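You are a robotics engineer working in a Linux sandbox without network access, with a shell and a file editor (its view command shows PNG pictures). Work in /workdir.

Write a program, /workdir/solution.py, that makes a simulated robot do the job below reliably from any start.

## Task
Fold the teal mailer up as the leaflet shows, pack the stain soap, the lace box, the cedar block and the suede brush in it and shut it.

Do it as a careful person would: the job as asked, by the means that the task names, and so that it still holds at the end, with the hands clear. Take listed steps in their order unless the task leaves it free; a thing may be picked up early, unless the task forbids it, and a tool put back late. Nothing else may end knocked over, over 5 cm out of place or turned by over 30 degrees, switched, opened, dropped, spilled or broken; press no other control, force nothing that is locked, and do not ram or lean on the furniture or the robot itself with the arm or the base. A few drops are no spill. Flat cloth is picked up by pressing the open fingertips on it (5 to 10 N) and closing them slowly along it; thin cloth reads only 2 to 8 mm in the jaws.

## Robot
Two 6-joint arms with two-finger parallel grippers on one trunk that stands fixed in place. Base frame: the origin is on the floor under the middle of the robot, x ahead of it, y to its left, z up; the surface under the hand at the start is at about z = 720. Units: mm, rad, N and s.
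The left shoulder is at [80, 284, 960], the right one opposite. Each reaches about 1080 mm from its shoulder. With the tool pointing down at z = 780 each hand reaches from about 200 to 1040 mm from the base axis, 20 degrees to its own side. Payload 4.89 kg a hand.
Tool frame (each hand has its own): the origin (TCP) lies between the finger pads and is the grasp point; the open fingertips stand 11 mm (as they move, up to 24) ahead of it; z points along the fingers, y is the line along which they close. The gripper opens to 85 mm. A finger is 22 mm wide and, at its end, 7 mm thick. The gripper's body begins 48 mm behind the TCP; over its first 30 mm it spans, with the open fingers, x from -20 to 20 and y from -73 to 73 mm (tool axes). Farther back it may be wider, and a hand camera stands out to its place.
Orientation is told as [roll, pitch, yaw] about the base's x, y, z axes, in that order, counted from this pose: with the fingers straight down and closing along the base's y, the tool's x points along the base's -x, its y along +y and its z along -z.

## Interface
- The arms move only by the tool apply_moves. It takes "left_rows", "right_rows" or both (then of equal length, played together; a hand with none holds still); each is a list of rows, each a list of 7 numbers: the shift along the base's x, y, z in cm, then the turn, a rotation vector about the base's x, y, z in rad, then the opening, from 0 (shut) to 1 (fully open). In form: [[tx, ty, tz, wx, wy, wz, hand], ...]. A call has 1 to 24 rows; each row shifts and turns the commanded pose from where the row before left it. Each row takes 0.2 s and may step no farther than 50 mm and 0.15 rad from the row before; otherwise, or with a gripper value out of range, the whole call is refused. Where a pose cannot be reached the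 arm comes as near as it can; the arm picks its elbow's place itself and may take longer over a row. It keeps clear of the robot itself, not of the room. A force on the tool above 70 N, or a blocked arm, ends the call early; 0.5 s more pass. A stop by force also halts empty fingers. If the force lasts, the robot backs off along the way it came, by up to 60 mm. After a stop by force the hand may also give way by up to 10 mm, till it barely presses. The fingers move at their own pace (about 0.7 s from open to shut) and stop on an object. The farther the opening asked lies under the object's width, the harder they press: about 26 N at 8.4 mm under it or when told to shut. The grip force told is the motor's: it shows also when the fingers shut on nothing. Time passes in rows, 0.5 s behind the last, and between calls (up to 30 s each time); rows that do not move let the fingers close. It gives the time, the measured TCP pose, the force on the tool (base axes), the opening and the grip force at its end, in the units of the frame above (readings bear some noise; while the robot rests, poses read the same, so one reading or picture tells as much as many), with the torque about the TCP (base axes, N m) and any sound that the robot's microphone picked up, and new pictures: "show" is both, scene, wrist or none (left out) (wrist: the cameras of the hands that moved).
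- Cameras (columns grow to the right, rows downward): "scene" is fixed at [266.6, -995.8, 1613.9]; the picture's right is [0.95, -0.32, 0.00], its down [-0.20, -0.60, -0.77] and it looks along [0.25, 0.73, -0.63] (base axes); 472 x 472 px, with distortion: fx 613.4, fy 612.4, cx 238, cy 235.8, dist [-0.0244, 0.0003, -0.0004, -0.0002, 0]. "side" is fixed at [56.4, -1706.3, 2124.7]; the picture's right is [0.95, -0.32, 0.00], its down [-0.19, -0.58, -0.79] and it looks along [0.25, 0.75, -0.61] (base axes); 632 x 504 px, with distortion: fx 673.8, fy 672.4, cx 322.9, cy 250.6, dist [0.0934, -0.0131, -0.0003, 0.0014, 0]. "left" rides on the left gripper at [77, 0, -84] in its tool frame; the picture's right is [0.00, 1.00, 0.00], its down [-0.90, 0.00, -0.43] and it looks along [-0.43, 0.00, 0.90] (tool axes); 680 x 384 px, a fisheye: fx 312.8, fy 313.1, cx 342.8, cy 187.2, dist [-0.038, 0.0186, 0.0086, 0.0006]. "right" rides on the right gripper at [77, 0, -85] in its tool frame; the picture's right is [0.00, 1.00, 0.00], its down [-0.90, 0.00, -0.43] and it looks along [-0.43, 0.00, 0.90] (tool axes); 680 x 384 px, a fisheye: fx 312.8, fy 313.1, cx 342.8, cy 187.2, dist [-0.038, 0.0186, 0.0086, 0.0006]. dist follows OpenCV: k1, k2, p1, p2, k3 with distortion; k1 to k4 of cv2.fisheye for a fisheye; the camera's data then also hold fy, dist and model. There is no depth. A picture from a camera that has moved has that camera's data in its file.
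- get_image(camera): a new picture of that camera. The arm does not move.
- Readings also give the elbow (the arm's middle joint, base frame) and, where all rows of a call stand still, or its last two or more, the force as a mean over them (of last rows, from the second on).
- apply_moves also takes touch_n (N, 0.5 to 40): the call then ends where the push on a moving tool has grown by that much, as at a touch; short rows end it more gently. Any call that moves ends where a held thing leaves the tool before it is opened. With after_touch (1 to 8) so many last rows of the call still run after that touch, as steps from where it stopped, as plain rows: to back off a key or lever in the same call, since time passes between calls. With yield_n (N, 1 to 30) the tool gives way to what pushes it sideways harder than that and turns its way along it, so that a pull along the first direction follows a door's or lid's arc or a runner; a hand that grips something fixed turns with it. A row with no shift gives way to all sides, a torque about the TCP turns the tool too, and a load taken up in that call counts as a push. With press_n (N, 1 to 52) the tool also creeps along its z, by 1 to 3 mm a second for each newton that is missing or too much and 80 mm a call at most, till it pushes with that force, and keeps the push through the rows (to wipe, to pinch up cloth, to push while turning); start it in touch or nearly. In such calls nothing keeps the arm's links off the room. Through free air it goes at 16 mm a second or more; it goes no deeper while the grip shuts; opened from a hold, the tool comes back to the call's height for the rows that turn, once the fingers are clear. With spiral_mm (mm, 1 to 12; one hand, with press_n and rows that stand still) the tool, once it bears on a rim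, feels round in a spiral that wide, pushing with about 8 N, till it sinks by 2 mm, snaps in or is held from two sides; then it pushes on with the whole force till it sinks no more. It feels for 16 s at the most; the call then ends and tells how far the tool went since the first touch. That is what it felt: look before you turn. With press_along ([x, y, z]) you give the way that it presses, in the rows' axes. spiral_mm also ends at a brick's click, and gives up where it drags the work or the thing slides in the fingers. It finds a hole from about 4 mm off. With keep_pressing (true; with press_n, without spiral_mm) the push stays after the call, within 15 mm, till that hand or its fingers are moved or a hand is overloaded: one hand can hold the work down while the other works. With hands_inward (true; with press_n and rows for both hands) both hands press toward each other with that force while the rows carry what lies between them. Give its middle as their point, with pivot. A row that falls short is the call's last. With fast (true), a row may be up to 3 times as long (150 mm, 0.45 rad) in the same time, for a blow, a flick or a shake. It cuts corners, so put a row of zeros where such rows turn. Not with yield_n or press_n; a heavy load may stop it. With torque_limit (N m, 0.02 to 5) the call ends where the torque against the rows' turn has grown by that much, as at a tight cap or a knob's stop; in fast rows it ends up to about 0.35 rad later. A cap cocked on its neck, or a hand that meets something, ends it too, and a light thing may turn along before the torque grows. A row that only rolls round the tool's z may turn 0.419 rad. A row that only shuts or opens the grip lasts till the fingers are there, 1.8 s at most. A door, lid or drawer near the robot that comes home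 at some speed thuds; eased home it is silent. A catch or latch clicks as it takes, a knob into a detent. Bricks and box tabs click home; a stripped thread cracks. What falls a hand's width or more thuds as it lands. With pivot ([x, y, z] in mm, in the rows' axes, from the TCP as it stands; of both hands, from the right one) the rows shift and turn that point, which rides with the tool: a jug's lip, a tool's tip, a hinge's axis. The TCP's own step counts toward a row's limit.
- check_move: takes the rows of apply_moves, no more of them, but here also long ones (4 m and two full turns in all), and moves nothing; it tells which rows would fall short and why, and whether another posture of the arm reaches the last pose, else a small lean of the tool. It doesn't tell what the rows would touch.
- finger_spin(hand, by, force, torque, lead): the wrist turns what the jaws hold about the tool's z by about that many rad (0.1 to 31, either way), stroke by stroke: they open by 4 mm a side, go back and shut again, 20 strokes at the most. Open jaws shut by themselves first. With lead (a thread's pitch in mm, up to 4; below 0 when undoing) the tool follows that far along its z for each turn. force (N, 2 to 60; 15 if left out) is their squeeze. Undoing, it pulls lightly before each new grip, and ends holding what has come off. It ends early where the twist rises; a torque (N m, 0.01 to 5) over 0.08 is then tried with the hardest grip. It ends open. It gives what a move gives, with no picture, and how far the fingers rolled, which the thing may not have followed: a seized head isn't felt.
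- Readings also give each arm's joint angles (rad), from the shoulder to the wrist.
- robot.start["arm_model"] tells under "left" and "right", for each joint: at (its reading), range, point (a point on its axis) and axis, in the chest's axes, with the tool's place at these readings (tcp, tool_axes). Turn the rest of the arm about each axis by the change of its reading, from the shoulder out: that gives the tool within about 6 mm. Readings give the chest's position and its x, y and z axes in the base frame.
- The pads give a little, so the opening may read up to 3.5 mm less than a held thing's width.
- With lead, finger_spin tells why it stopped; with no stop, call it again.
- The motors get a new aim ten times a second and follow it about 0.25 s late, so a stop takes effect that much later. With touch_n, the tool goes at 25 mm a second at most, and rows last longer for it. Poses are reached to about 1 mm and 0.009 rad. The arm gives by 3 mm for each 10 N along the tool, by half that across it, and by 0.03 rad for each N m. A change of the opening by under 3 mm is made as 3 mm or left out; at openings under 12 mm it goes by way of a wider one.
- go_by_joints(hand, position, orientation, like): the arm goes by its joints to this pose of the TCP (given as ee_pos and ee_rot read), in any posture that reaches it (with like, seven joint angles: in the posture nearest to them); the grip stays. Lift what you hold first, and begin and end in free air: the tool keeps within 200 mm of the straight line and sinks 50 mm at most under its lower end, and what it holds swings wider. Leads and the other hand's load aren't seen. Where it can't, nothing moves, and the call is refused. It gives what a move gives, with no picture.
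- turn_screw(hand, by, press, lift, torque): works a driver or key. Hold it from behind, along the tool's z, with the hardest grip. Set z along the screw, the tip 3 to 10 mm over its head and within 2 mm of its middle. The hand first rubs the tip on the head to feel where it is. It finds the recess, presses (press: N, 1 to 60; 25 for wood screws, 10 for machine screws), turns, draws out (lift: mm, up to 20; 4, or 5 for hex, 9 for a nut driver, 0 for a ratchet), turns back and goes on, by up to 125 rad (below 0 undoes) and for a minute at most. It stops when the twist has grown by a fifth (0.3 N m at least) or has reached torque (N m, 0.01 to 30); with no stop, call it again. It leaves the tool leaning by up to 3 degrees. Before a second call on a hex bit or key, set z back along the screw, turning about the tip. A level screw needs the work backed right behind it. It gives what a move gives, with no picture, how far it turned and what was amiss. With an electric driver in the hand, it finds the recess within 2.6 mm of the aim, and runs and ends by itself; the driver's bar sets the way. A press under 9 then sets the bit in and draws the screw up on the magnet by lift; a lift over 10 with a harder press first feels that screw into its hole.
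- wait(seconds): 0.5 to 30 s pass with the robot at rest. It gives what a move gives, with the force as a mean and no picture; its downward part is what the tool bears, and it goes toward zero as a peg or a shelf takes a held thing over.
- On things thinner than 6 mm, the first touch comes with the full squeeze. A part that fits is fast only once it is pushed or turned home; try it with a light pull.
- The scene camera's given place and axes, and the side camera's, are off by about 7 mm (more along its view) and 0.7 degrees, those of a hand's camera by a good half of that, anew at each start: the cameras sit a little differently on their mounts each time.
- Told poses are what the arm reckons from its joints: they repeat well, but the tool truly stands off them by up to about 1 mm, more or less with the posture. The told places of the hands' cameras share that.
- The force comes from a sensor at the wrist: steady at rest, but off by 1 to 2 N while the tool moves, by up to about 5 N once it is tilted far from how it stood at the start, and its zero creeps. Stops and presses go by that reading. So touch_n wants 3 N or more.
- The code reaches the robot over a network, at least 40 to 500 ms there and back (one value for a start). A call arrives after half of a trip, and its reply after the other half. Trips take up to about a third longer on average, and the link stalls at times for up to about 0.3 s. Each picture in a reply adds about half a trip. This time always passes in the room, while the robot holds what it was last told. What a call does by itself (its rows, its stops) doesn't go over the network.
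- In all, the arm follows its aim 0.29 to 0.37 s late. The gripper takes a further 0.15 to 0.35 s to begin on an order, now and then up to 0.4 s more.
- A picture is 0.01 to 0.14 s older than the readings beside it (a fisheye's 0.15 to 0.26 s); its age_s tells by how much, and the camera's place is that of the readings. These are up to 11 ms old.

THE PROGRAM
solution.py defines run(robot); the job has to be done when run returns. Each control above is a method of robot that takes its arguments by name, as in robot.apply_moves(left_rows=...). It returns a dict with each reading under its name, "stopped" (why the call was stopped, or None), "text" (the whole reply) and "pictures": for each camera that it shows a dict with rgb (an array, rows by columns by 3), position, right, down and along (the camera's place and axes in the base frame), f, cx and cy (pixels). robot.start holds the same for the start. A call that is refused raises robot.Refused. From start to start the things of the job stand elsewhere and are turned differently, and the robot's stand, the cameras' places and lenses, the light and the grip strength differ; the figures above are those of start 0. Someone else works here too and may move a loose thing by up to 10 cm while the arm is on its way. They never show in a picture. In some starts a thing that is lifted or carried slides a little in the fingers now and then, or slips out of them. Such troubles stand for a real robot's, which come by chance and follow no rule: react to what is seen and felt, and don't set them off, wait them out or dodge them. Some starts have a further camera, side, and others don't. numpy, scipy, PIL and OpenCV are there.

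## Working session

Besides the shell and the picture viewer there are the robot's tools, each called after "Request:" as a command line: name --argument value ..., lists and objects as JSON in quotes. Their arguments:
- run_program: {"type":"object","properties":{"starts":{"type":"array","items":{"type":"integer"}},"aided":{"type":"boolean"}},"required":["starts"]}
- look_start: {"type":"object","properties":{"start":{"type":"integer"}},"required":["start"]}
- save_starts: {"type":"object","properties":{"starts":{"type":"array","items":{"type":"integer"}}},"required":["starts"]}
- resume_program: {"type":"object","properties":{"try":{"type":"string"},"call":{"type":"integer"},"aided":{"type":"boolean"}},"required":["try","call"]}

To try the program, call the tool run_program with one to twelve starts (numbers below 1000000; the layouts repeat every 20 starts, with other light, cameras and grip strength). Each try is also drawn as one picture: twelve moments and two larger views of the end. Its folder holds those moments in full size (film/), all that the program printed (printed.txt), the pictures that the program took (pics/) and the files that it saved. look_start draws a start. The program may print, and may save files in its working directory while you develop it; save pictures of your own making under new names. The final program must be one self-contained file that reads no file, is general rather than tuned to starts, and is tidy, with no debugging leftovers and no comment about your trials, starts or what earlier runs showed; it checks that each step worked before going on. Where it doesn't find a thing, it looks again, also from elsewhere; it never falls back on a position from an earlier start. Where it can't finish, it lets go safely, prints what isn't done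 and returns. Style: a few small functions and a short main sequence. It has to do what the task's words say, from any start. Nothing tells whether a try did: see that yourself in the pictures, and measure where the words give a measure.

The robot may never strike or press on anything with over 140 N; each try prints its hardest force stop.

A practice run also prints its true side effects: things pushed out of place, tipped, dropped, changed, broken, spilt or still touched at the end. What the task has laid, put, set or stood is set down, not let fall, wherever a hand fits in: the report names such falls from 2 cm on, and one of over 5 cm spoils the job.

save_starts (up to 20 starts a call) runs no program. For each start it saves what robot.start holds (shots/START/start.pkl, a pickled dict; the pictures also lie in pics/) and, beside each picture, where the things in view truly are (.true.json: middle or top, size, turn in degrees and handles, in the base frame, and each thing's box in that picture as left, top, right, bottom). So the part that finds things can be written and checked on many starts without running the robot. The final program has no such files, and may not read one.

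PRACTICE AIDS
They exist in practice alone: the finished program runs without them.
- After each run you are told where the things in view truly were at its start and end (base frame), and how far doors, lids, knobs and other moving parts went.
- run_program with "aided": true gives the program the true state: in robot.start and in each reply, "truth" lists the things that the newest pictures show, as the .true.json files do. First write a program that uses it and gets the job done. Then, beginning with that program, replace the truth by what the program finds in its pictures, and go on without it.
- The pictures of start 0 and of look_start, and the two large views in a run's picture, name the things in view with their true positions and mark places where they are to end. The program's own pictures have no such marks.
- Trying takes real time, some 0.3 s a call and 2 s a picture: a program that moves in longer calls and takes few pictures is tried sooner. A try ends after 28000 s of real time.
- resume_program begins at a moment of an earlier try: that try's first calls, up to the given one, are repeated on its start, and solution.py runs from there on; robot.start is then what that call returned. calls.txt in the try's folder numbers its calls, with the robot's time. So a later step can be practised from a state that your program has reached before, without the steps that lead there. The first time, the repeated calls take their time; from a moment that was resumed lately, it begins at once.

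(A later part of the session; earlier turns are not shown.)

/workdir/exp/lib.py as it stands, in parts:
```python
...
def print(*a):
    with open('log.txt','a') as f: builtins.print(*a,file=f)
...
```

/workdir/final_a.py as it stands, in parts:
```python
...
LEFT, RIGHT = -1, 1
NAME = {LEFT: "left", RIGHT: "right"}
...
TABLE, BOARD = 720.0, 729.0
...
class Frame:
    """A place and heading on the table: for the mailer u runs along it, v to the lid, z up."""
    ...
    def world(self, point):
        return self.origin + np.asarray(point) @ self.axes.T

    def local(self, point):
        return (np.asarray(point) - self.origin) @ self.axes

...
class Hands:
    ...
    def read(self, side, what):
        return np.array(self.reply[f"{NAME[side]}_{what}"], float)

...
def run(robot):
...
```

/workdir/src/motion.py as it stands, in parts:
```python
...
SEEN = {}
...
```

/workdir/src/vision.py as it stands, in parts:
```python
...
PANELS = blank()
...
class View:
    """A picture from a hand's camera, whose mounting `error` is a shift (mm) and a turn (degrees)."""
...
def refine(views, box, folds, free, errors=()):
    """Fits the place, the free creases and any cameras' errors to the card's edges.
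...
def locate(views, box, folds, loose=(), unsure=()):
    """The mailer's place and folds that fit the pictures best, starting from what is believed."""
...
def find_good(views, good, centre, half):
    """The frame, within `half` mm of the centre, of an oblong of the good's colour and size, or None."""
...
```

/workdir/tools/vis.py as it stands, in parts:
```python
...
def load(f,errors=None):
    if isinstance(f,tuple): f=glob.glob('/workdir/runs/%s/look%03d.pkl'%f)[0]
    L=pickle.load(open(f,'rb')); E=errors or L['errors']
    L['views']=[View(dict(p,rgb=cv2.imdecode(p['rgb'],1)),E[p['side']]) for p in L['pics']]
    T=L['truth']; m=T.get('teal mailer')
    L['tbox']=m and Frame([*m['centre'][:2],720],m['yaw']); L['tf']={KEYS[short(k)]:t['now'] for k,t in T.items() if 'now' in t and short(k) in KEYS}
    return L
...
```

```bash
cd /workdir; cat src/vision.py; cat src/dev.py; cat mk; cat tools/final.py; cat lg
```

```text
# Seeing

def strip(u0, u1, v0, v1):
    return [(u0, v0), (u1, v0), (u1, v1), (u0, v1)]


def border(corners):
    """Closely spaced points round a flat shape."""
    corners = np.c_[corners, np.zeros(len(corners))]
    return np.vstack([np.linspace(a, b, 1 + int(np.linalg.norm(b - a) / 6), endpoint=False)
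                      for a, b in zip(corners, np.roll(corners, -1, 0))])


def blank():
    """The flat mailer's panels: name -> (parent, point on its crease, way out from the crease, outline)."""
    panels = {"floor": (None, 0 * U, V, strip(-98.2, 98.2, -61.5, 61.5)),
              "front": ("floor", -61.5 * V, -V, strip(-95, 95, -119, -61.5)),
              "back": ("floor", 61.5 * V, V, strip(-95, 95, 61.5, 119.7)),
              "lid": ("back", 119.7 * V, V, strip(-87, 87, 119.7, 239.3)),
              "tuck": ("lid", 239.3 * V, V, [(-82, 239.3), (82, 239.3), (82, 272), (77, 284), (65, 290),
                                             (-65, 290), (-77, 284), (-82, 272)])}
    ear = np.array([(95, 65.1), (148, 65.1), (151, 67), (151, 102), (127, 115), (95, 118)])
    wing = [(87, 122), (97, 125), (107, 132), (116, 142), (124, 153), (130, 164), (134, 172), (134, 214), (87, 231)]
    for side in NAME:
        for name, parent, outline in (
                ("front ear", "front", ear * [1, -1]), ("back ear", "back", ear), ("wing", "lid", wing),
                ("outer", "floor", strip(98.3, 156.7, -61.5, 61.5)),
                ("top", (side, "outer"), strip(156.7, 163.4, -58, 58)),
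                ("inner", (side, "top"), [(163.4, -58), (218, -55), (218, 55), (163.4, 58)])):
            panels[side, name] = parent, side * outline[0][0] * U, side * U, np.multiply(outline, [side, 1])
    return {name: (*crease, border(corners)) for name, (*crease, corners) in panels.items()}


PANELS = blank()
TABLE_TOP = border(strip(250, 950, -550, 580)) + TABLE * Z


def outlines(box, folds):
    """Each panel's outline and normal in the room, with the creases folded by these angles."""
    places = {None: (box.axes, box.world(1.5 * Z))}
    for name, (parent, point, out, _) in PANELS.items():
        axes, origin = places[parent]
        folded = axes @ turn(np.cross(out, Z), folds.get(name, 0))
        places[name] = folded, origin + (axes - folded) @ point
    return [(places[name][1] + panel[3] @ places[name][0].T, places[name][0][:, 2]) for name, panel in PANELS.items()]


def sample(image, pixels):
    flat = pixels.reshape(-1, pixels.shape[-2], 2).astype(np.float32)
    return cv2.remap(image, flat, None, cv2.INTER_LINEAR).reshape(pixels.shape[:-1])


class View:
    """A picture from a hand's camera, whose mounting `error` is a shift (mm) and a turn (degrees)."""

    def __init__(self, picture, error):
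        self.camera, self.error = picture, error
        rgb = cv2.GaussianBlur(picture["rgb"].astype(np.float32) / 255, (0, 0), 0.7)
        hue, saturation, value = cv2.split(cv2.cvtColor(rgb, cv2.COLOR_RGB2HSV))
        table = self.silhouette([self.project(TABLE_TOP)]) > 0
        wood = table & (hue > 20) & (hue < 50) & (saturation > 0.2) & (value > 0.2)
        if wood.mean() > 0.05:
            rgb *= WOOD / np.median(rgb[wood], axis=0)
        self.hue, self.saturation, self.value = cv2.split(cv2.cvtColor(rgb, cv2.COLOR_RGB2HSV))
        self.tint = rgb @ np.float32([-1, 0.5, 0.5])
        self.teal = (self.hue > 160) & (self.hue < 198) & (self.saturation > 0.25) & (self.tint > 0.04)
        self.warm = (self.hue < 70) & (self.saturation > 0.12) & (self.value > 0.2)
        self.evidence = self.teal.astype(np.float32) - self.warm

    def project(self, points):
        camera = self.camera
        axes = np.array([camera["right"], camera["down"], camera["along"]])
        seen = ((points - camera["position"]) @ axes.T - self.error[:3]) @ turn(self.error[3:], 1)
        radius = np.hypot(seen[..., 0], seen[..., 1]) + 1e-9
        angle = np.minimum(np.arctan2(radius, seen[..., 2]), 1.5)
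        bent = angle * np.polyval([*camera["dist"][::-1], 1], angle ** 2)
        return seen[..., :2] * (bent / radius)[..., None] * [camera["f"], camera["fy"]] + [camera["cx"], camera["cy"]]

    def faces(self, panels):
        """Where the outlines of the panels' nearer faces lie in the picture."""
        return [self.project(outline + 1.5 * normal * np.sign((self.camera["position"] - outline[0]) @ normal))
                for outline, normal in panels]

    def silhouette(self, faces):
        mask = np.zeros(self.camera["rgb"].shape[:2], np.uint8)
        for face in faces:
            cv2.fillPoly(mask, [np.round(8 * face).astype(np.int32)], 1, shift=3)
        return mask

    def edges(self, panels, reach):
        """The silhouette's points that have a step from card to table within reach: indices, steps, normals."""
        faces = self.faces(panels)
        points, mask = np.vstack(faces), self.silhouette(faces)
        normals = np.vstack([np.roll(face, 1, 0) - np.roll(face, -1, 0) for face in faces])[:, ::-1] * [1, -1]
        normals /= np.linalg.norm(normals, axis=1, keepdims=True) + 1e-9
        normals *= sample(mask, points - 2 * normals)[:, None] - 1.0 * sample(mask, points + 2 * normals)[:, None]
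        steps = np.arange(-reach, reach + 0.1, 0.5)

        def probe(image, beyond):
            return sample(image, points[:, None] + (steps[:, None] + beyond) * normals[:, None])

        fall = np.maximum(probe(self.tint, -0.5) - probe(self.tint, 0.5), 0)
        for beyond in -3, 3, 7:
            fall *= probe(self.evidence, beyond) * np.sign(beyond) < -0.5
        nearest = steps[np.argmax(fall / (1 + (steps / reach) ** 2), axis=1)]
        fall *= abs(steps - nearest[:, None]) <= 2
        found = np.flatnonzero(fall.sum(1) > 0.05)
        offsets = fall[found] @ steps / fall[found].sum(1)
        return found, points[found] + offsets[:, None] * normals[found], normals[found]

    def plan(self, image, centre, half, pitch):
        """The image as seen from above on the level of `centre`: x runs along its rows."""
        span = np.arange(-half, half, pitch)
        return sample(np.float32(image), self.project(centre + span[:, None] * U + span[:, None, None] * V))


def search(views, box, folds, reach, swing):
    """The place, within reach (mm) and swing (degrees) of the given one, that covers the most card."""
    panels = outlines(Frame(0 * U, 0), folds)
    points = np.vstack([0.85 * outline + 0.15 * outline.mean(0) for outline, _ in panels])[::6]
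    while reach > 5:
        span, best = np.linspace(-reach, reach, 19), []
        origins = box.origin + (span[:, None, None] * U + span[:, None] * V).reshape(-1, 1, 3)
        for yaw in box.yaw + np.linspace(-swing, swing, 11 + 2 * int(swing / 12)):
            spots = origins + points @ turn(Z, yaw).T
            scores = sum(sample(view.evidence, view.project(spots)).sum(1) for view in views)
            best.append((scores.max(), yaw, *origins[scores.argmax(), 0]))
        _, yaw, *origin = max(best)
        box, reach, swing = Frame(origin, yaw), reach / 4, min(swing / 3, 15)
    return box


def agreement(views, box, folds):
    """How well the folded model covers the card, and only the card, in the pictures."""
    panels = outlines(box, folds)
    return sum((view.evidence * view.silhouette(view.faces(panels))).sum() for view in views)


def refine(views, box, folds, free, errors=()):
    """Fits the place, the free creases and any cameras' errors to the card's edges.

    Gives the place, the folds and how many edge points a picture agree with them."""
    def model(x):
        for error, values in zip(errors, x[3 + len(free):].reshape(-1, 6)):
            error[:] = values
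        changed = {crease: folds[crease] + change for crease, change in zip(free, x[3:])}
        return Frame(box.origin + [*x[:2], 0], box.yaw + x[2]), {**folds, **changed}

    def misfit(x):
        panels = outlines(*model(x))
        return np.concatenate([((np.vstack(view.faces(panels))[found] - steps) * normals).sum(1)
                               for view, (found, steps, normals) in zip(views, matches)])

    def cost(x):
        off = misfit(x) * 5 / reach
        return np.r_[np.sign(off) * np.sqrt(np.log1p(off ** 2)), x / spread]

    spread = np.array([30, 30, 10] + [5] * len(free) + [1, 1, 1.5, 0.1, 0.1, 0.1] * len(errors))
    x = np.zeros(len(spread))
    for reach in (14, 7, 3):
        matches = [view.edges(outlines(*model(x)), reach) for view in views]
        x = least_squares(cost, x, x_scale=spread, max_nfev=8).x
    return *model(x), (abs(misfit(x)) < 1.2).sum() / len(views)


def locate(views, box, folds, loose=(), unsure=()):
    """The mailer's place and folds that fit the pictures best, starting from what is believed."""
    def likeliest(place, guess, crease):
        angles = guess[crease] + np.arange(-120, 121, 10)
        return max(angles[abs(angles - 35) < 68],
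                   key=lambda a: agreement(views, place, {**guess, crease: a}) - 4 * abs(a - guess[crease]))

    def fitted(place):
        guess = dict(folds)
        for crease in unsure:
            guess[crease] = likeliest(place, guess, crease)
        return refine(views, place, guess, [crease for crease in PANELS if crease in (*loose, *unsure)])

    fits = [fitted(box), fitted(search(views, box, folds, 120, 30))]
    if max(fit[2] for fit in fits) < 1.5 * WELL_SEEN:
        fits += [fitted(search(views, Frame(box.origin, yaw), folds, 280, 45)) for yaw in (0, 90, 180, 270)]
    return max(fits, key=lambda fit: fit[2])


def cues(view, good):
    """Maps of the pixels that look like the good, each with the size of its patch: near by, in glare, from afar."""
    hue, saturation = (view.hue + 60) % 360 - 60, view.saturation
    if good == "stain soap":
        return [((hue > 43) & (hue < 70) & (saturation > 0.3), 75, 44),
                ((hue > 48) & (hue < 75) & (view.value > 0.6), 75, 44)]
    if good == "lace box":
        return [((hue < 10) & (saturation > 0.1) & (view.value > 0.2), 73, 42)]
    if good == "cedar block":
        return [((hue > 9) & (hue < 25) & (saturation > 0.25), 72, 42)]
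    # The brush is known by bristles darker than all around, and on the mailer's floor by its wood.
    card = (abs(hue - 178) < 28) & (saturation > 0.45)
    other_goods = ((abs(hue + 9) < 21) | (abs(hue - 65) < 18)) & (saturation > 0.55)
    coloured = cv2.dilate(cv2.erode(np.uint8(card | other_goods), np.ones((3, 3))), np.ones((7, 7)))
    value = cv2.morphologyEx(np.where(coloured, 0.35, view.value), cv2.MORPH_OPEN, np.ones((3, 3)))
    shade = value / (cv2.morphologyEx(value, cv2.MORPH_CLOSE, np.ones((61, 61))) + 1e-3)
    wood = (hue > 25) & (hue < 43) & (saturation > 0.2) & (view.value > 0.16)
    wood = cv2.morphologyEx(np.uint8(wood), cv2.MORPH_CLOSE, np.ones((9, 9)))
    return [(np.clip(2 - shade / black, 0, 1), 62, 22) for black in (0.19, 0.3)] + [(wood, 73, 28)]


def find_good(views, good, centre, half):
    """The frame, within `half` mm of the centre, of an oblong of the good's colour and size, or None."""
    pitch, found = 1 + half // 250, []
    for view, cue, *size in [(view, *cue) for view in views for cue in cues(view, good)]:
        length, width, rim = [2 * int(mm / pitch / 2) + 1 for mm in (*size, 4)]
        plan = view.plan(cue, centre, half + 40, pitch)
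        span = pitch * np.arange(len(plan)) - half - 40
        away = np.hypot(span, span[:, None]) / half
        for yaw in range(-135, 45, 3):
            turned = cv2.warpAffine(plan, cv2.getRotationMatrix2D((len(plan) / 2,) * 2, yaw, 1), plan.shape)
            ends, flanks = cv2.blur(turned, (rim, width)), cv2.blur(turned, (length, rim))
            beside = [np.roll(band, way * ((extent + rim) // 2 + 1), axis) for way in (-1, 1)
                      for band, extent, axis in ((ends, length, 1), (flanks, width, 0))]
            score = (cv2.blur(turned, (length, width)) - np.max(beside, 0) - 0.15 * away ** 2) * (away < 1)
            row, column = np.unravel_index(score.argmax(), score.shape)
            found.append((score.max(), yaw, span[column], span[row]))
    score, yaw, u, v = max(found)
    SEEN[good] = 100 * score
    return Frame(Frame(centre, yaw).world([u, v, 0]), yaw) if score > 0.35 else None


def slid_by(view, good, top):
    """How far a held good lies off the middle of the jaws. Both its ends must agree, as shade can hide either."""
    (cue, length, _), along = cues(view, good)[0], np.arange(-65, 65)
    spots = top.world(along[:, None, None] * U + np.arange(-9, 10)[:, None] * V)
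    covered = along[sample(np.float32(cue), view.project(spots)).mean(1) > 0.3]
    SEEN['ends'] = covered[[0, -1]] if len(covered) else None
    return np.median([0, covered[0] + 44, covered[-1] - length / 2 - 1.5]) if len(covered) else 0


def leaflet_foot(views, box):
    """How far ahead the leaflet begins, judged by its teal drawings."""
    foot = np.inf
    for view in views:
        card = cv2.dilate(view.silhouette(view.faces(outlines(box, {}))), np.ones((15, 15)))
        plan = view.plan(view.teal & (card == 0), box.origin + 450 * U, 330, 4)
        columns = np.flatnonzero(cv2.erode(plan, np.ones((3, 3))).max(0) > 0.5)
        foot = min([foot, *(box.origin[0] + 95 + 4 * columns[:1])])
    return foot


import builtins, json as _json
np.set_printoptions(precision=1, suppress=True, linewidth=200)
TRUTH = {}; ARC = []; LOCAL = False; VIEWS = {}; DBG = {}; ONLY = (); LOOKS = []; PICS = []
def log(*a):
    if LOCAL: builtins.print(*a)
    else:
        with open('log.txt', 'a') as f: builtins.print(*a, file=f)
def short(k):
    k = k.replace('teal mailer ', '')
    return ''.join(w[0] for w in k.split()).upper() if k != 'lid' else 'LID'
KEYS = {'FW': 'front', 'BW': 'back', 'LID': 'lid', 'TF': 'tuck'}
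for _s, _c in ((-1, 'L'), (1, 'R')):
    KEYS.update({_c + a: (_s, b) for a, b in (('FE', 'front ear'), ('BE', 'back ear'), ('LW', 'wing'), ('OW', 'outer'), ('WT', 'top'), ('IW', 'inner'))})
FRESH = {}
def _view(self, side):
    r = self.hands.robot.get_image(camera=NAME[side]); T = {t['name']: t for t in r.get('truth') or []}
    FRESH.update(T); TRUTH.update(T); v = View(r['pictures'][NAME[side]], self.errors[side]); v.side = side
    return v
Bench.view = _view
def dbg(job, tag, cams=()):
    h = job.hands; T = {t['name']: t for t in h.reply.get('truth') or []} if LOCAL else {}
    if not LOCAL:
        for c in cams or DBG.get(tag.split()[0], ()):
            T.update({t['name']: t for t in h.robot.get_image(camera=c).get('truth') or []})
    TRUTH.update(T); b = job.box; s = '  %-10s t=%.0f' % (tag, h.reply['time'])
    for side in NAME:
        p, R, g = h.pose(side); s += ' |%s %s F%s g%.0f' % (NAME[side][0], b.local(p + R[:, 2] * finger_reach(g)).round().astype(int), (h.force(side) @ b.axes).round().astype(int), g)
    if 'teal mailer' in T:
        m = T['teal mailer']; s += ' |box %s %.1f' % (b.local(m['centre'])[:2], (m['yaw'] - b.yaw + 180) % 360 - 180)
    s += ' ' + ' '.join('%s=%.0f' % (short(k), t['now']) for k, t in sorted(T.items()) if 'now' in t and abs(t['now']) > 1 and short(k) in ONLY)
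    if 'click' in h.reply['text']: s += ' CLICK'
    log(s, *ARC); ARC.clear()
    if LOCAL:
        h.robot.tag = tag
        for v in VIEWS.get(tag, ()): h.robot.snap(tag, *v)
def keep(job, tag, views, **more):
    if LOCAL: return
    import pickle
    pics = [dict(v.camera, rgb=cv2.imencode('.png', v.camera['rgb'])[1], side=v.side) for v in views]
    n = len(LOOKS); LOOKS.append(tag)
    pickle.dump(dict(tag=tag, pics=pics, errors=job.errors, truth=dict(FRESH), box=(job.box.origin, job.box.yaw), folds=job.folds, t=job.hands.reply['time'], **more), open('look%03d.pkl' % n, 'wb'))
PRIOR = {}
_locate = locate
def locate(views, box, folds, loose=(), unsure=()):
    PRIOR.update(prior=(box.origin, box.yaw, dict(folds), unsure), loose=set(loose)); return _locate(views, box, folds, loose, unsure)
def told(job, tag, views, fit):
    b = job.box; h = job.hands; s = '%s#%d t=%.0f n=%d at %s %.0f' % (tag, len(LOOKS), h.reply['time'], fit, b.origin[:2].round().astype(int), b.yaw)
    if 'teal mailer' in FRESH:
        m = FRESH['teal mailer']; s += ' err %s %.1f' % (b.local(m['centre'])[:2], (m['yaw'] - b.yaw + 180) % 360 - 180)
    if tag == 'look':
        s += ' moved %s' % (b.local(PRIOR['prior'][0])[:2] * -1).round().astype(int)
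        true = {KEYS[short(k)]: t['now'] for k, t in FRESH.items() if 'now' in t and short(k) in KEYS}
        for c, k in KEYS.items():
            if k in PRIOR['prior'][3] or k in true and abs(true[k] - job.folds[k]) > 5: s += ' %s=%.0f/%s' % (c, job.folds[k], '%.0f' % true[k] if k in true else '?')
    if tag == 'survey': s += ' ' + ' '.join('%s%s' % (g[:2], f and g in FRESH and (f.origin - FRESH[g]['centre'])[:2].round().astype(int)) for g, f in job.goods.items())
    if tag == 'gauged': s += ' cams %s %s foot %.0f/%s' % (job.errors[-1], job.errors[1], leaflet_foot(views, b), TRUTH['leaflet']['centre'][0] - 96 if 'leaflet' in TRUTH else '?')
    drift = max(np.linalg.norm(h.pose(k)[0] - h.aim[k][0]) for k in NAME)
    if drift > 2: s += ' DRIFT %.1f' % drift
    log(s); keep(job, tag, views, **PRIOR); FRESH.clear()
LAST = []
_find = find_good
def find_good(views, good, centre, half):
    LAST[:] = views, centre, half; return _find(views, good, centre, half)
def told_good(job, good, seen, height):
    s = '  %s#%d h=%d ' % (good[:5], len(LOOKS), height)
    if seen:
        s += 'sc %.0f at %s %.0f' % (SEEN[good], job.box.local(seen.origin)[:2].round().astype(int), (seen.yaw - job.box.yaw + 90) % 180 - 90)
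        if good in FRESH: s += ' err %s %.0f z%.0f' % ((seen.origin - FRESH[good]['centre'])[:2], (seen.yaw - FRESH[good]['yaw'] + 90) % 180 - 90, FRESH[good]['centre'][2])
    else: s += 'NOT SEEN %s' % FRESH.get(good, {}).get('centre')
    log(s); keep(job, 'good', LAST[0], good=good, centre=LAST[1], half=LAST[2]); FRESH.clear()
def note(r):
    if r['stopped'] and 'as was asked' not in r['stopped']: log('   STOP t=%.0f' % r['time'], r['stopped'][:90])
    for l in r['text'].split('\n'):
        if l and 'joints allow' not in l and 'stops so far' not in l and not re.match(r'(time|left_|right_|chest|stopped|truth|pictures?)', l): log('   NOTE t=%.0f' % r['time'], l[:200])
#!/bin/bash
cd /workdir; cat src/motion.py src/vision.py src/job.py src/lid.py src/dev.py ${1:+exp/state.py exp/$1.py} > solution.py; python3 -m py_compile solution.py
import re
text=''.join(open('/workdir/src/%s.py'%n).read() for n in ('motion','vision','job','lid'))
out=[l for l in text.split('\n') if not re.match(r'\s*(dbg\(|told\(|told_good\(|note\(|ARC\.|SEEN[\[ ])',l)]
open('/workdir/solution.py','w').write('\n'.join(out))
#!/bin/bash
N=${1:-$(ls /workdir/runs | tail -1 | cut -c1-3)}
for D in /workdir/runs/${N}_start${2:-*}; do echo "== $(basename $D)"; cat $(find $D -name log.txt) | grep -v 'held thing' | grep -E "${G:-.}" | sed 's/\[ */[/g; s/  */ /g; s/\. / /g; s/\.\]/]/g' | cut -c1-${W:-200}; tail -1 $D/printed.txt | cut -c1-200; done
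```

```bash
cd /workdir; ls runs/057_start202 runs/057_start202/film runs/057_start205/pics | head -120; cat runs/057_start205/printed.txt; sed -n '395,600p' runs/057_start205/calls.txt | cut -c1-170
```

```text
runs/057_start202:
calls.txt
film
film.png
pics
printed.txt
solution.py

runs/057_start202/film:
00_0s.png
01_32s.png
02_70s.png
03_101s.png
04_147s.png
05_188s.png
06_273s.png
07_338s.png
08_469s.png
09_583s.png
10_761s.png
11_840s.png

runs/057_start205/pics:
000_left.json
000_left.png
000_right.json
000_right.png
000_scene.json
000_scene.png
000_side.json
000_side.png
003_left.json
003_left.png
004_right.json
004_right.png
008_left.json
008_left.png
009_right.json
009_right.png
012_left.json
012_left.png
013_right.json
013_right.png
032_left.json
032_left.png
033_right.json
033_right.png
076_left.json
076_left.png
077_right.json
077_right.png
088_left.json
088_left.png
089_right.json
089_right.png
129_left.json
129_left.png
130_right.json
130_right.png
148_left.json
148_left.png
149_right.json
149_right.png
159_left.json
159_left.png
160_right.json
160_right.png
178_left.json
178_left.png
179_right.json
179_right.png
198_left.json
198_left.png
199_right.json
199_right.png
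263_left.json
263_left.png
264_right.json
264_right.png
310_left.json
310_left.png
311_right.json
311_right.png
326_left.json
326_left.png
327_right.json
327_right.png
341_left.json
341_left.png
342_right.json
342_right.png
357_left.json
357_left.png
358_right.json
358_right.png
364_left.json
364_left.png
367_left.json
367_left.png
370_left.json
370_left.png
377_left.json
377_left.png
379_right.json
379_right.png
389_left.json
389_left.png
394_left.json
394_left.png
397_left.json
397_left.png
400_left.json
400_left.png
407_left.json
407_left.png
410_right.json
410_right.png
416_left.json
416_left.png
417_right.json
front_wall: the panel slipped off the fingers
pack: the lace box slipped out of the fingers
pack: the cedar block slipped out of the fingers
The mailer is folded, packed and shut.
395 749.0 s apply_moves
396 751.0 s apply_moves
397 752.1 s wait
398 752.3 s get_image
399 754.7 s apply_moves
400 755.9 s wait
401 756.1 s get_image
402 757.7 s apply_moves
403 758.8 s wait
404 759.0 s get_image
405 760.8 s apply_moves
406 764.7 s apply_moves
407 767.3 s apply_moves
408 768.3 s apply_moves
409 771.1 s apply_moves
410 772.3 s wait
411 772.5 s get_image
412 773.8 s wait
413 773.9 s get_image
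414 777.4 s apply_moves
415 778.4 s apply_moves
416 780.0 s apply_moves
417 782.7 s apply_moves
418 783.9 s wait
419 784.0 s get_image
420 784.3 s get_image
421 786.9 s apply_moves
422 788.7 s apply_moves
423 789.9 s wait
424 790.1 s get_image
425 794.9 s apply_moves
426 795.9 s apply_moves
427 799.1 s apply_moves
428 800.1 s apply_moves
429 801.8 s apply_moves
430 802.8 s apply_moves
431 804.0 s apply_moves
432 805.6 s apply_moves
433 807.8 s apply_moves
434 809.9 s apply_moves
435 811.5 s apply_moves
436 812.5 s apply_moves
437 815.1 s apply_moves
438 816.3 s wait
439 816.4 s get_image
440 816.7 s get_image
441 819.3 s apply_moves
442 821.1 s apply_moves
443 822.3 s wait
444 822.5 s get_image
445 826.5 s apply_moves
446 827.5 s apply_moves
447 830.2 s apply_moves
448 831.3 s apply_moves
449 832.3 s apply_moves
450 833.3 s apply_moves
451 834.6 s apply_moves
452 836.2 s apply_moves
453 838.4 s apply_moves
454 840.5 s apply_moves
455 842.1 s apply_moves
456 844.0 s apply_moves
457 845.6 s apply_moves
458 846.8 s wait
459 847.0 s get_image
460 847.2 s get_image
461 849.9 s apply_moves
462 851.7 s apply_moves
463 852.8 s wait
464 853.0 s get_image
465 857.0 s apply_moves
466 858.0 s apply_moves
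467 860.6 s apply_moves
468 861.6 s apply_moves
469 862.6 s apply_moves
470 863.9 s apply_moves
471 865.5 s apply_moves
472 867.7 s apply_moves
473 869.8 s apply_moves
474 871.4 s apply_moves
475 873.3 s apply_moves
476 875.1 s apply_moves
477 876.3 s wait
478 876.5 s get_image
479 876.7 s get_image
480 879.3 s apply_moves
481 881.1 s apply_moves
482 882.2 s wait
483 882.4 s get_image
484 886.4 s apply_moves
485 887.5 s apply_moves
486 890.3 s apply_moves
487 891.9 s apply_moves
488 893.0 s apply_moves
489 894.0 s apply_moves
490 895.3 s apply_moves
491 896.9 s apply_moves
492 899.1 s apply_moves
493 901.2 s apply_moves
494 905.5 s apply_moves
495 907.2 s apply_moves
496 908.4 s wait
497 908.5 s get_image
498 908.8 s get_image
499 913.6 s apply_moves
500 915.5 s apply_moves
501 916.6 s wait
502 916.8 s get_image
503 920.7 s apply_moves
504 921.8 s apply_moves
505 923.8 s apply_moves
506 924.8 s apply_moves
507 925.8 s apply_moves
508 926.9 s apply_moves
509 928.3 s apply_moves
510 930.5 s apply_moves
511 932.6 s apply_moves
512 934.2 s apply_moves
513 936.1 s apply_moves
514 937.9 s apply_moves
515 939.1 s wait
516 939.3 s get_image
517 939.6 s get_image
518 942.2 s apply_moves
519 944.0 s apply_moves
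520 945.2 s wait
521 945.3 s get_image
522 946.5 s apply_moves
523 948.3 s apply_moves
524 950.3 s apply_moves
525 951.5 s wait
526 951.6 s get_image
527 954.2 s apply_moves
528 955.4 s wait
529 955.5 s get_image
530 957.4 s apply_moves
531 958.5 s wait
532 958.7 s get_image
533 960.7 s apply_moves
534 964.6 s apply_moves
535 967.0 s apply_moves
536 968.0 s apply_moves
537 970.3 s apply_moves
538 971.4 s wait
539 971.6 s get_image
540 972.9 s wait
541 973.0 s get_image
542 976.8 s apply_moves
543 978.2 s apply_moves
544 982.5 s apply_moves
545 984.1 s apply_moves
546 985.8 s apply_moves
547 986.8 s apply_moves
548 988.6 s apply_moves
549 989.8 s wait
550 990.0 s get_image
551 992.2 s apply_moves
552 993.4 s wait
553 993.5 s get_image
554 993.8 s get_image
555 997.4 s apply_moves
556 998.5 s apply_moves
557 1000.5 s apply_moves
558 1001.5 s apply_moves
559 1003.3 s apply_moves
560 1008.6 s apply_moves
561 1014.2 s apply_moves
562 1015.3 s apply_moves
563 1016.3 s apply_moves
564 1018.0 s apply_moves
565 1019.0 s apply_moves
566 1020.1 s apply_moves
567 1021.1 s apply_moves
568 1023.0 s apply_moves
569 1025.2 s apply_moves
570 1026.2 s apply_moves
571 1029.1 s apply_moves
572 1031.6 s apply_moves
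573 1033.2 s apply_moves
574 1035.1 s apply_moves
575 1036.1 s apply_moves
576 1037.1 s apply_moves
577 1039.1 s apply_moves
578 1040.2 s apply_moves
579 1041.2 s apply_moves
580 1042.2 s apply_moves
581 1043.2 s apply_moves
582 1044.4 s apply_moves
583 1045.6 s apply_moves
584 1047.2 s apply_moves
585 1048.8 s apply_moves
586 1050.0 s wait
587 1050.2 s get_image
588 1050.5 s get_image
```

```bash
cd /workdir; ls runs/057_start205/pics | grep png | tail -60 | tr '\n' ' '; echo; ls runs/057_start202/pics | grep png | tail -22 | tr '\n' ' '; echo; ls runs/057_start223/pics | grep png | tail -22 | tr '\n' ' '; cat tools/mont.py
```

```text
263_left.png 264_right.png 310_left.png 311_right.png 326_left.png 327_right.png 341_left.png 342_right.png 357_left.png 358_right.png 364_left.png 367_left.png 370_left.png 377_left.png 379_right.png 389_left.png 394_left.png 397_left.png 400_left.png 407_left.png 410_right.png 416_left.png 417_right.png 421_left.png 436_left.png 437_right.png 441_left.png 446_left.png 449_left.png 452_left.png 460_left.png 462_right.png 468_left.png 469_right.png 473_left.png 489_left.png 490_right.png 494_left.png 509_left.png 510_right.png 514_left.png 529_left.png 530_right.png 534_left.png 549_left.png 550_right.png 554_left.png 568_left.png 569_right.png 573_left.png 578_left.png 582_left.png 585_left.png 592_left.png 594_right.png 603_left.png 606_left.png 607_right.png 641_left.png 642_right.png 
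414_left.png 416_right.png 426_left.png 431_left.png 434_left.png 437_left.png 444_left.png 446_right.png 456_left.png 461_left.png 464_left.png 467_left.png 481_left.png 484_left.png 487_left.png 494_left.png 496_right.png 506_left.png 509_left.png 510_right.png 531_left.png 532_right.png 
371_left.png 374_left.png 381_left.png 383_right.png 393_left.png 398_left.png 401_left.png 404_left.png 412_left.png 414_right.png 423_left.png 428_left.png 431_left.png 435_left.png 438_left.png 445_left.png 447_right.png 457_left.png 460_left.png 461_right.png 486_left.png 487_right.png import sys
from PIL import Image,ImageDraw
out=sys.argv[1]; nc=int(sys.argv[2]); sc=float(sys.argv[3]); fs=sys.argv[4:]
ims=[Image.open(f).convert('RGB') for f in fs]
ims=[i.resize((int(i.width*sc),int(i.height*sc)),Image.LANCZOS) for i in ims]
w=max(i.width for i in ims);h=max(i.height for i in ims)
M=Image.new('RGB',(w*nc,h*((len(ims)+nc-1)//nc)))
for i,im in enumerate(ims):
    ImageDraw.Draw(im).text((3,3),fs[i].split('/')[-1],fill=(255,0,0))
    M.paste(im,(w*(i%nc),h*(i//nc)))
M.save(out)
```

```bash
cd /workdir/runs; python3 ../tools/mont.py /tmp/a.png 2 1 057_start202/pics/506_left.png 057_start202/pics/531_left.png 057_start223/pics/457_left.png 057_start223/pics/486_left.png
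```

```text
(no output)
```

View /tmp/a.png

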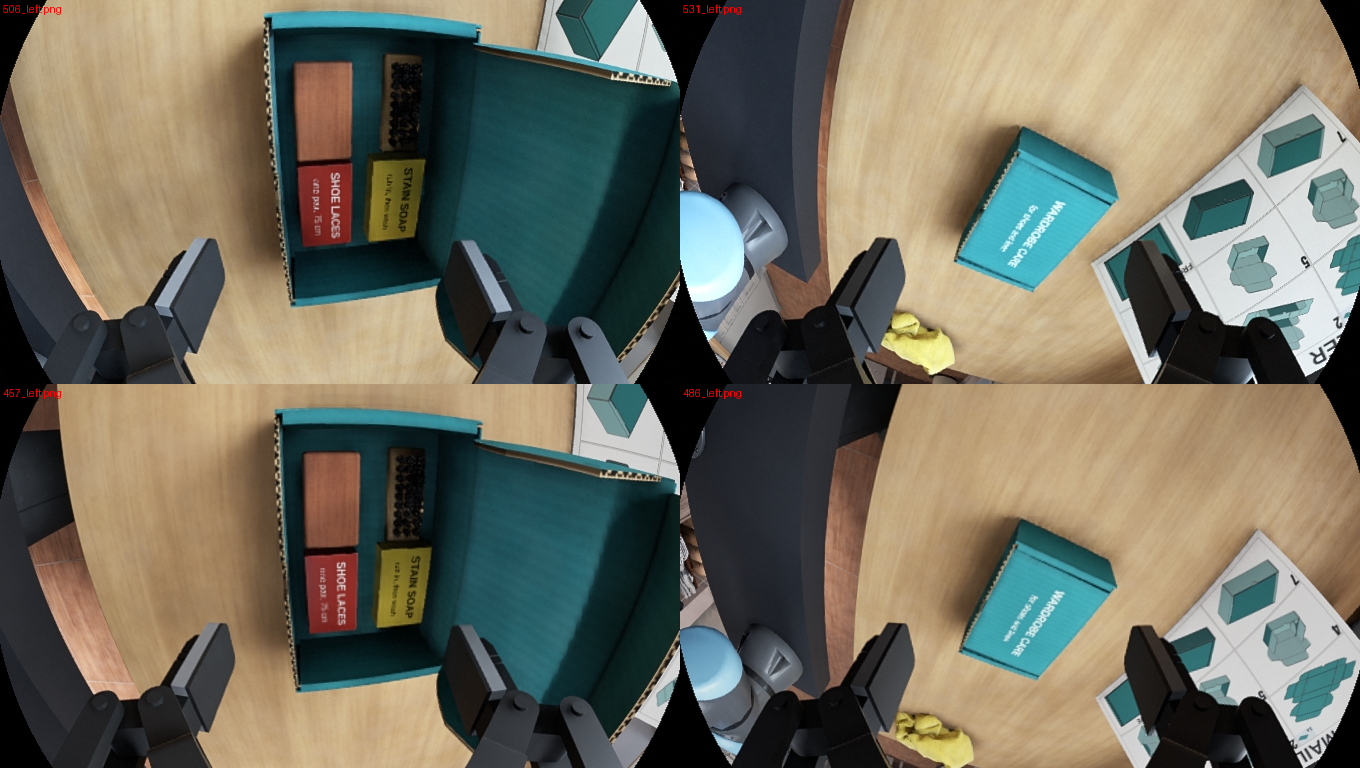

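```bash
cd /workdir/runs/057_start205/pics; python3 ../../../tools/mont.py /tmp/a.png 3 0.75 407_left.png 421_left.png 441_left.png 460_left.png 473_left.png 494_left.png 514_left.png 554_left.png 573_left.png 603_left.png 641_left.png 642_right.png
```

```text
(no output)
```

View /tmp/a.png

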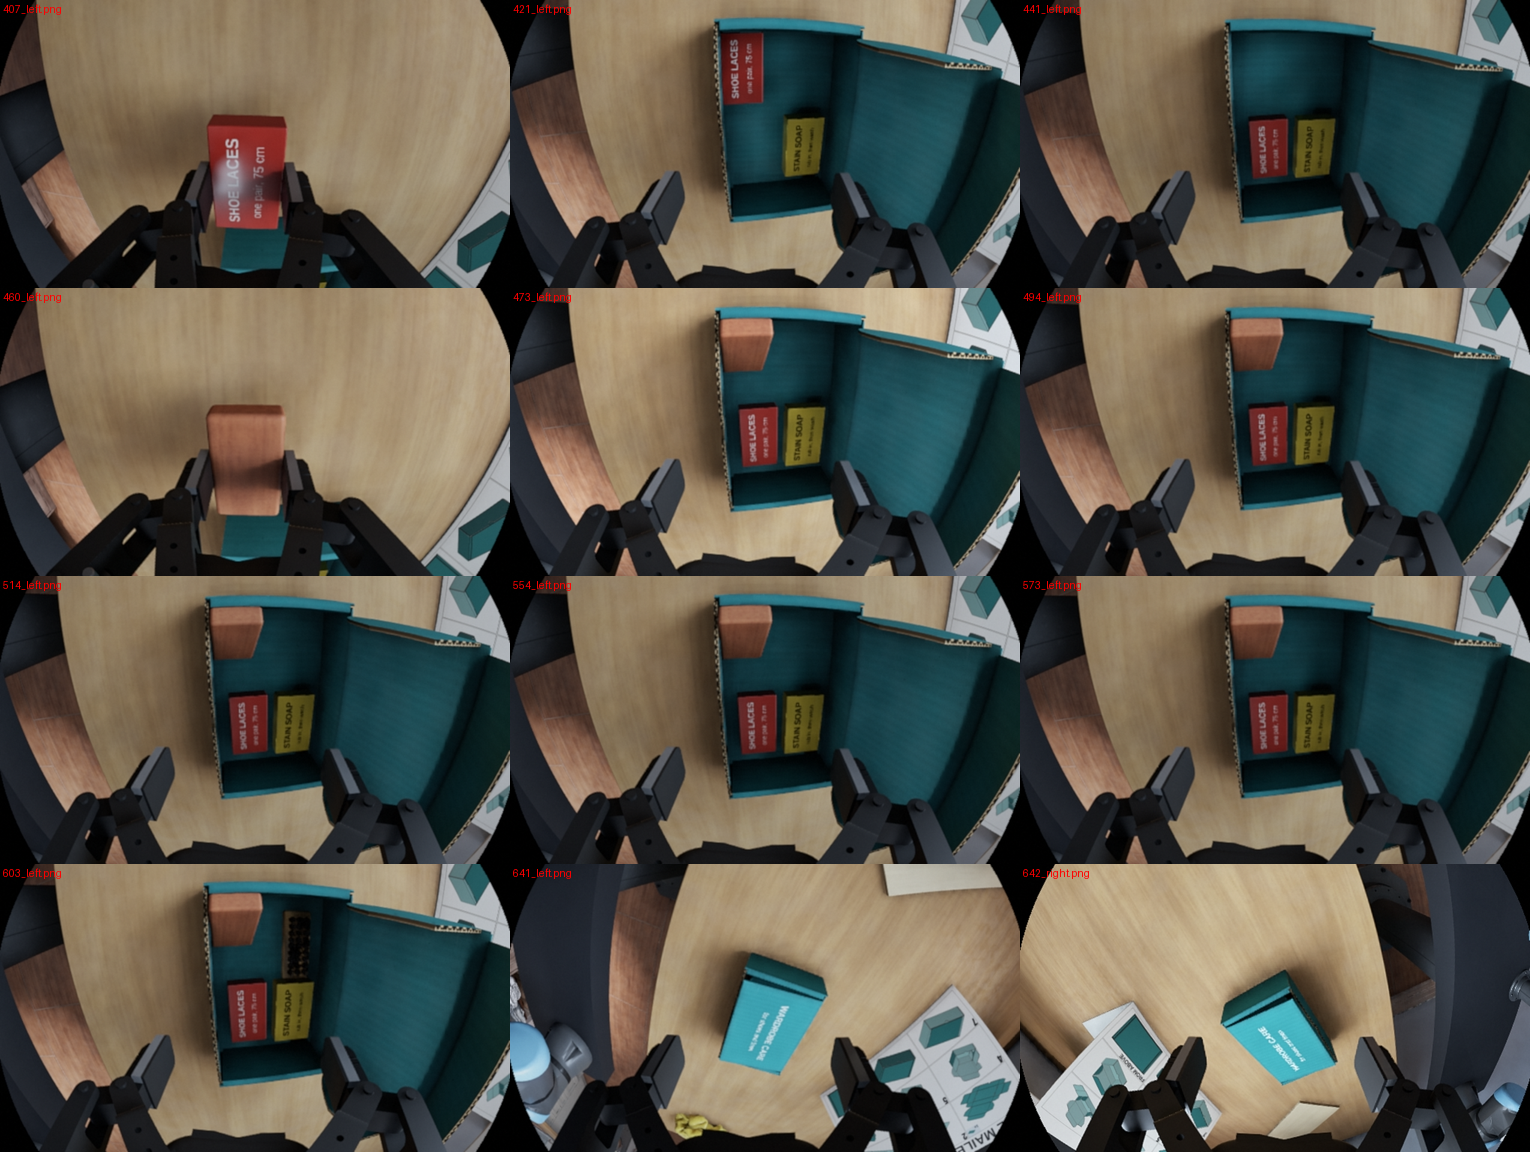

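```bash
cd /workdir; ls -t exp | head -30 | tr '\n' ' '; echo; cat tools/state.py; cat exp/state.py | cut -c1-400; cat exp/f1.py; ls tools; sed -n '330,394p' runs/057_start205/calls.txt | awk '{printf "%s:%s:%s ", $1,$2,substr($4,1,1)}'
```

```text
p4.py state.py pin.py txt.py grip.py p3.py r2.py r1.py p2.py p1.py f1.py h2.py h1.py g4.py g3.py g2.py g1.py c1.py f2.py e7.py e6.py e3.py lib.py e5.py e4.py e2.py e1.py 
"""state.py RUNDIR LOOKNO -> writes exp/state.py, prints the call to resume at"""
import sys,pickle,glob,numpy as np
D=glob.glob('/workdir/runs/'+sys.argv[1])[0]; L=pickle.load(open(f'{D}/look{int(sys.argv[2]):03d}.pkl','rb'))
G={}
for f in sorted(glob.glob(D+'/look*.pkl')):
    X=pickle.load(open(f,'rb'))
    if X['t']<=L['t']: G.update({k:(t['centre'][:2]+[746],t['yaw']%180-180) for k,t in X['truth'].items() if k in('stain soap','lace box','cedar block','suede brush')})
open('/workdir/exp/state.py','w').write(f'''
def restored(robot):
    j = Job(robot); j.box = Frame({L['box'][0].tolist()}, {float(L['box'][1])}); j.folds = { {k:round(float(v),1) for k,v in L['folds'].items()} }
    for s, e in { {k:v.round(3).tolist() for k,v in L['errors'].items()} }.items(): j.errors[s][:] = e
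    j.goods = {{g: Frame(*p) for g, p in {G}.items()}}
    return j
''')
C=[l.split() for l in open(D+'/calls.txt') if l[0].isdigit()]
k=max(i for i,c in enumerate(C) if float(c[1])<=L['t']+.06); print(C[k-1:k+4], len(G),'goods')

def restored(robot):
    j = Job(robot); j.box = Frame([493.66162812916104, -121.13491472760823, 720.0], -96.97481294741806); j.folds = {'floor': 0.0, 'front': 90.0, 'back': 90.0, 'lid': -14.3, 'tuck': 60.5, (-1, 'front ear'): 89.0, (-1, 'back ear'): 89.0, (-1, 'wing'): 94.0, (-1, 'outer'): 90.0, (-1, 'top'): 92.0, (-1, 'inner'): 88.0, (1, 'front ear'): 89.0, (1, 'back ear'): 89.0, (1, 'wing'): 94.0, (1, 'outer'): 90.
    for s, e in {-1: [-0.223, 0.858, 8.851, -0.243, 0.07, -0.2], 1: [-0.425, 2.617, 6.447, 0.211, -0.066, -0.094]}.items(): j.errors[s][:] = e
    j.goods = {g: Frame(*p) for g, p in {'stain soap': ([518.0, -159.0, 746], -98.0), 'lace box': ([463.0, -157.0, 746], -98.0), 'cedar block': ([531.0, 12.0, 746], -179.0), 'suede brush': ([328.0, 457.0, 746], -164.0)}.items()}
    return j
ONLY=('LIW','LOW','LWT','RIW','ROW','RWT')
DBG={'raised':('right','left')}
cam.py
end.py
final.py
g1.py
g2.py
g3.py
g4.py
g5.py
g6.py
g7.py
g8.py
layouts.py
mont.py
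overview.py
parts.py
s1.py
state.py
stats.py
tops.py
v1.py
v2.py
v3.py
v4.py
v5.py
vis.py
330:645.5:a 331:646.7:w 332:646.9:g 333:648.1:w 334:648.3:g 335:652.4:a 336:653.8:a 337:658.3:a 338:659.9:a 339:661.5:a 340:662.7:a 341:663.9:a 342:665.1:w 343:665.3:g 344:666.5:a 345:668.4:a 346:670.8:a 347:672.0:w 348:672.1:g 349:674.5:a 350:675.7:w 351:675.9:g 352:677.5:a 353:678.6:w 354:678.8:g 355:680.6:a 356:684.5:a 357:687.4:a 358:688.4:a 359:691.6:a 360:692.7:w 361:692.9:g 362:694.2:w 363:694.4:g 364:697.7:a 365:699.4:a 366:701.0:a 367:703.1:a 368:704.3:w 369:704.5:g 370:704.7:g 371:707.4:a 372:709.2:a 373:710.5:w 374:710.7:g 375:714.7:a 376:715.7:a 377:718.6:a 378:719.6:a 379:721.3:a 380:725.4:a 381:727.0:a 382:731.8:a 383:733.5:a 384:735.3:a 385:736.3:a 386:738.6:a 387:739.7:w 388:739.9:g 389:740.2:g 390:742.9:a 391:744.7:a 392:745.8:w 393:746.0:g 394:747.1:a 
```

```bash
cd /workdir; for r in 055 056; do G='LID=|home' W=170 ./lg $r | grep -E '^==|home|^look' | awk '/^==/{print last; print; next} /home/{print; next} {last=$0} END{print last}' | cut -c1-150 | head -60; done
```

```text
== 055_start70

== 055_start82
 home t=774 |l [-15 -55 55] F[-4 6 16] g54 |r [104 -26 57] F[1 -2 37] g40 
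look#34 t=783 n=124 at [486 -213] -92 err [-1.3 -1.1] 0.3 moved [0 0] LID=123/?
== 055_start85
 home t=826 |l [-14 -57 55] F[-2 4 16] g52 |r [103 -26 58] F[0 -4 37] g38 
look#32 t=835 n=147 at [511 -136] 269 err [1.4 0.7] -0.3 moved [0 2] LID=118/?
== 055_start87
 home t=926 |l [-16 -57 55] F[-2 4 15] g52 |r [102 -27 59] F[0 -4 36] g37 
look#33 t=934 n=130 at [547 -79] -89 err [1.3 0.1] -0.1 moved [1 1] LID=108/?
== 055_start93
 home t=798 |l [-16 -58 55] F[-2 4 17] g53 |r [103 -27 57] F[0 -4 35] g37 
look#38 t=805 n=127 at [548 -81] -90 err [-1.1 1.2] 0.3 moved [0 0] LID=119/? LWT=92/85 LIW=88/94
== 055_start96
 home t=801 |l [-17 -55 54] F[-3 5 17] g54 |r [103 -27 58] F[2 -4 36] g38 
look#31 t=809 n=129 at [544 -76] 90 err [0.7 0.5] -179.3 moved [0 -2] LID=89/?

== 056_start100
 home t=845 |l [-16 -57 55] F[-1 5 16] g52 |r [103 -27 58] F[0 -2 33] g38 
look#32 t=853 n=134 at [549 -210] -91 err [-1.4 1.6] -0.1 moved [0 0] LID=122/? LWT=92/82 LIW=88/97
== 056_start101
 home t=816 |l [-15 -57 55] F[-1 5 16] g52 |r [103 -26 58] F[0 -4 36] g39 
look#31 t=824 n=151 at [481 -159] -90 err [1.4 0.9] 0.3 moved [0 2] LID=114/? DRIFT 2.4
== 056_start103
 home t=880 |l [-14 -56 55] F[-3 5 16] g53 |r [103 -27 57] F[1 -3 34] g38 
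look#31 t=888 n=139 at [476 -84] -92 err [-1.6 0.1] 0.8 moved [1 0] LID=119/?
== 056_start104
 home t=812 |l [-15 -56 55] F[-2 5 17] g54 |r [103 -27 58] F[-2 -4 35] g38 
look#31 t=819 n=127 at [550 -145] 89 err [1.1 1 ] 179.6 moved [-1 -1] LID=90/?
== 056_start106
 home t=955 |l [-15 -57 55] F[-4 5 15] g52 |r [103 -27 58] F[2 -3 34] g38 
look#38 t=966 n=120 at [550 -197] 90 err [0.1 1 ] -180.0 moved [0 -2] LID=90/?
== 056_start108
 home t=755 |l [-16 -56 55] F[-1 5 17] g53 |r [103 -27 58] F[-2 -4 36] g38 
look#31 t=762 n=124 at [551 -147] -91 err [0.1 -0.5] 0.1 moved [0 1] LID=122/?
== 056_start109
 home t=865 |l [-15 -57 55] F[-3 4 16] g52 |r [104 -27 56] F[0 -2 34] g38 
look#34 t=872 n=132 at [478 -127] -91 err [-0.7 1 ] -0.1 moved [0 0] LID=122/?
== 056_start110
 home t=796 |l [-15 -55 54] F[-3 7 18] g54 |r [103 -27 59] F[-2 -4 32] g38 
look#34 t=803 n=136 at [484 -118] -92 err [1.3 -1.2] -0.2 moved [0 0] LID=121/? RWT=92/86 RIW=88/94
== 056_start111
 home t=730 |l [-15 -56 54] F[-2 5 17] g54 |r [103 -26 57] F[1 -3 34] g38 
look#31 t=738 n=127 at [482 -84] -92 err [-2.5 0.8] 0.7 moved [0 0] LID=119/?
== 056_start112
 home t=799 |l [-15 -56 54] F[-1 7 17] g54 |r [102 -26 58] F[0 -2 36] g38 
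look#31 t=806 n=129 at [495 -93] -92 err [0.9 0.5] 0.5 moved [0 1] LID=108/?
== 056_start114
 home t=777 |l [-15 -56 54] F[-2 6 17] g52 |r [103 -27 58] F[0 -5 32] g38 
look#31 t=784 n=144 at [533 -95] 269 err [0.8 -0.3] 0.2 moved [0 0] LID=122/?
== 056_start115
 home t=759 |l [-15 -57 55] F[-2 5 16] g53 |r [103 -27 58] F[1 -3 33] g38 
look#32 t=766 n=138 at [488 -219] 89 err [-0.5 0.7] 179.8 moved [0 0] LID=90/? RWT=92/87
```

```bash
cd /workdir; cat runs/057_start205/pics/473_left.json | cut -c1-600; echo; cat > tools/off.py <<'E'
"""Offline helpers: load pictures of a run."""
import sys,json,glob,numpy as np
from PIL import Image
src=''.join(open('/workdir/src/%s.py'%n).read() for n in ('motion','vision','job','lid'))
exec(src,globals())
np.set_printoptions(precision=1,suppress=True,linewidth=200)
def pic(D,n):
    f=glob.glob('/workdir/runs/%s/pics/%03d_*.png'%(D,n))[0]
    c=json.load(open(f[:-4]+'.json')); c['rgb']=np.array(Image.open(f).convert('RGB'))
    for k in ('position','right','down','along'): c[k]=np.array(c[k])
    return c, (LEFT if 'left' in f else RIGHT)
def views(D,ns,errors):
    return [View(c,errors[s]) for c,s in (pic(D,n) for n in ns)]
def gauge(D,far=(3,4),near=(8,9,12,13)):
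    errors={s:np.zeros(6) for s in NAME}; folds=dict.fromkeys(PANELS,0)
    v=views(D,far,errors); box=locate(v,Frame([500,-70,TABLE],-90),folds)[0]
    n=views(D,near,errors); box=locate(n,box,folds)[0]
    refine(n+v,box,folds,[],list(errors.values())); return errors
TRAY={'floor':0,'front':90,'back':90,'lid':-15,'tuck':62}
for s in NAME: TRAY.update({(s,'front ear'):89,(s,'back ear'):89,(s,'wing'):94,(s,'outer'):90,(s,'top'):92,(s,'inner'):88})
E
cat > /tmp/t.py <<'E'
exec(open('/workdir/tools/off.py').read())
D='057_start205'
err=gauge(D); print(err)
box,folds,fit=locate(views(D,(468,469),err),Frame([500,-100,TABLE],-90),TRAY,{'lid','tuck'}); print(box.origin,box.yaw,folds['lid'],folds['tuck'],fit)
for a,b,n in ((468,469,473),(489,490,494),(509,510,514),(529,530,534),(549,550,554),(568,569,573),(606,607,603)):
    box,folds,fit=locate(views(D,(a,b),err),box,folds,{'lid','tuck'})
    g=find_good(views(D,[n],err),'cedar block',box.world(20*Z),100)
    print(n,box.origin,round(box.yaw,1),fit,g and (box.local(g.origin),g.yaw-box.yaw),SEEN)
f={**folds,'lid':90,'tuck':90}
b2,f2,fit=locate(views(D,(641,642),err),box,f,{'lid','tuck'},['lid']); print(b2.origin,b2.yaw,f2['lid'],f2['tuck'],fit)
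E
python3 /tmp/t.py
```

```text
{"position": [451.7, -53.0, 954.1], "right": [0.9855, -0.0128, 0.1696], "down": [-0.0844, -0.9025, 0.4223], "along": [0.1477, -0.4304, -0.8904], "f": 312.8, "cx": 342.8, "cy": 187.2, "fy": 313.1, "dist": [-0.038, 0.0186, 0.0086, 0.0006], "model": "fisheye", "age_s": 0.218}

{-1: array([ 3.6,  5.4, -5.7,  0.1, -0.1, -0.2]), 1: array([ 0.5,  4.4, -3.9,  0.3, -0. , -0.1])}
[ 506.4 -140.2  720. ] -90.77642724781977 -18.666903667634255 53.27648276881055 127.5
473 [ 506.4 -140.1  720. ] -90.8 129.5 (array([-57.2, -39.2,  20. ]), np.float64(-8.214182738813193)) {'cedar block': np.float64(41.368421111106876)}
494 [ 505.  -138.4  720. ] -91.3 123.5 (array([-56.7, -38.8,  20. ]), np.float64(-7.673778771572955)) {'cedar block': np.float64(40.710250031471254)}
514 [ 505.4 -137.6  720. ] -91.4 126.5 (array([-56.7, -38.8,  20. ]), np.float64(-7.641949519976421)) {'cedar block': np.float64(42.033377778053286)}
534 [ 505.7 -136.6  720. ] -91.6 131.0 (array([-55. , -37.9,  20. ]), np.float64(-4.352597025898902)) {'cedar block': np.float64(40.456953547477724)}
554 [ 505.5 -135.9  720. ] 268.4 118.5 (array([-56.5, -39.1,  20. ]), np.float64(-367.3661516258829)) {'cedar block': np.float64(40.59269477081299)}
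573 [ 506.  -135.2  720. ] 268.2 131.5 (array([-55.9, -38. ,  20. ]), np.float64(-364.2076529237067)) {'cedar block': np.float64(41.04347746658325)}
603 [ 506.1 -133.9  720. ] 267.9 126.5 (array([-57. , -38.5,  20. ]), np.float64(-366.8546824551104)) {'cedar block': np.float64(40.04603733444214)}
[ 489.6 -120.4  720. ] 276.3128811354084 91.01147493976917 85.84239372417386 202.5
```

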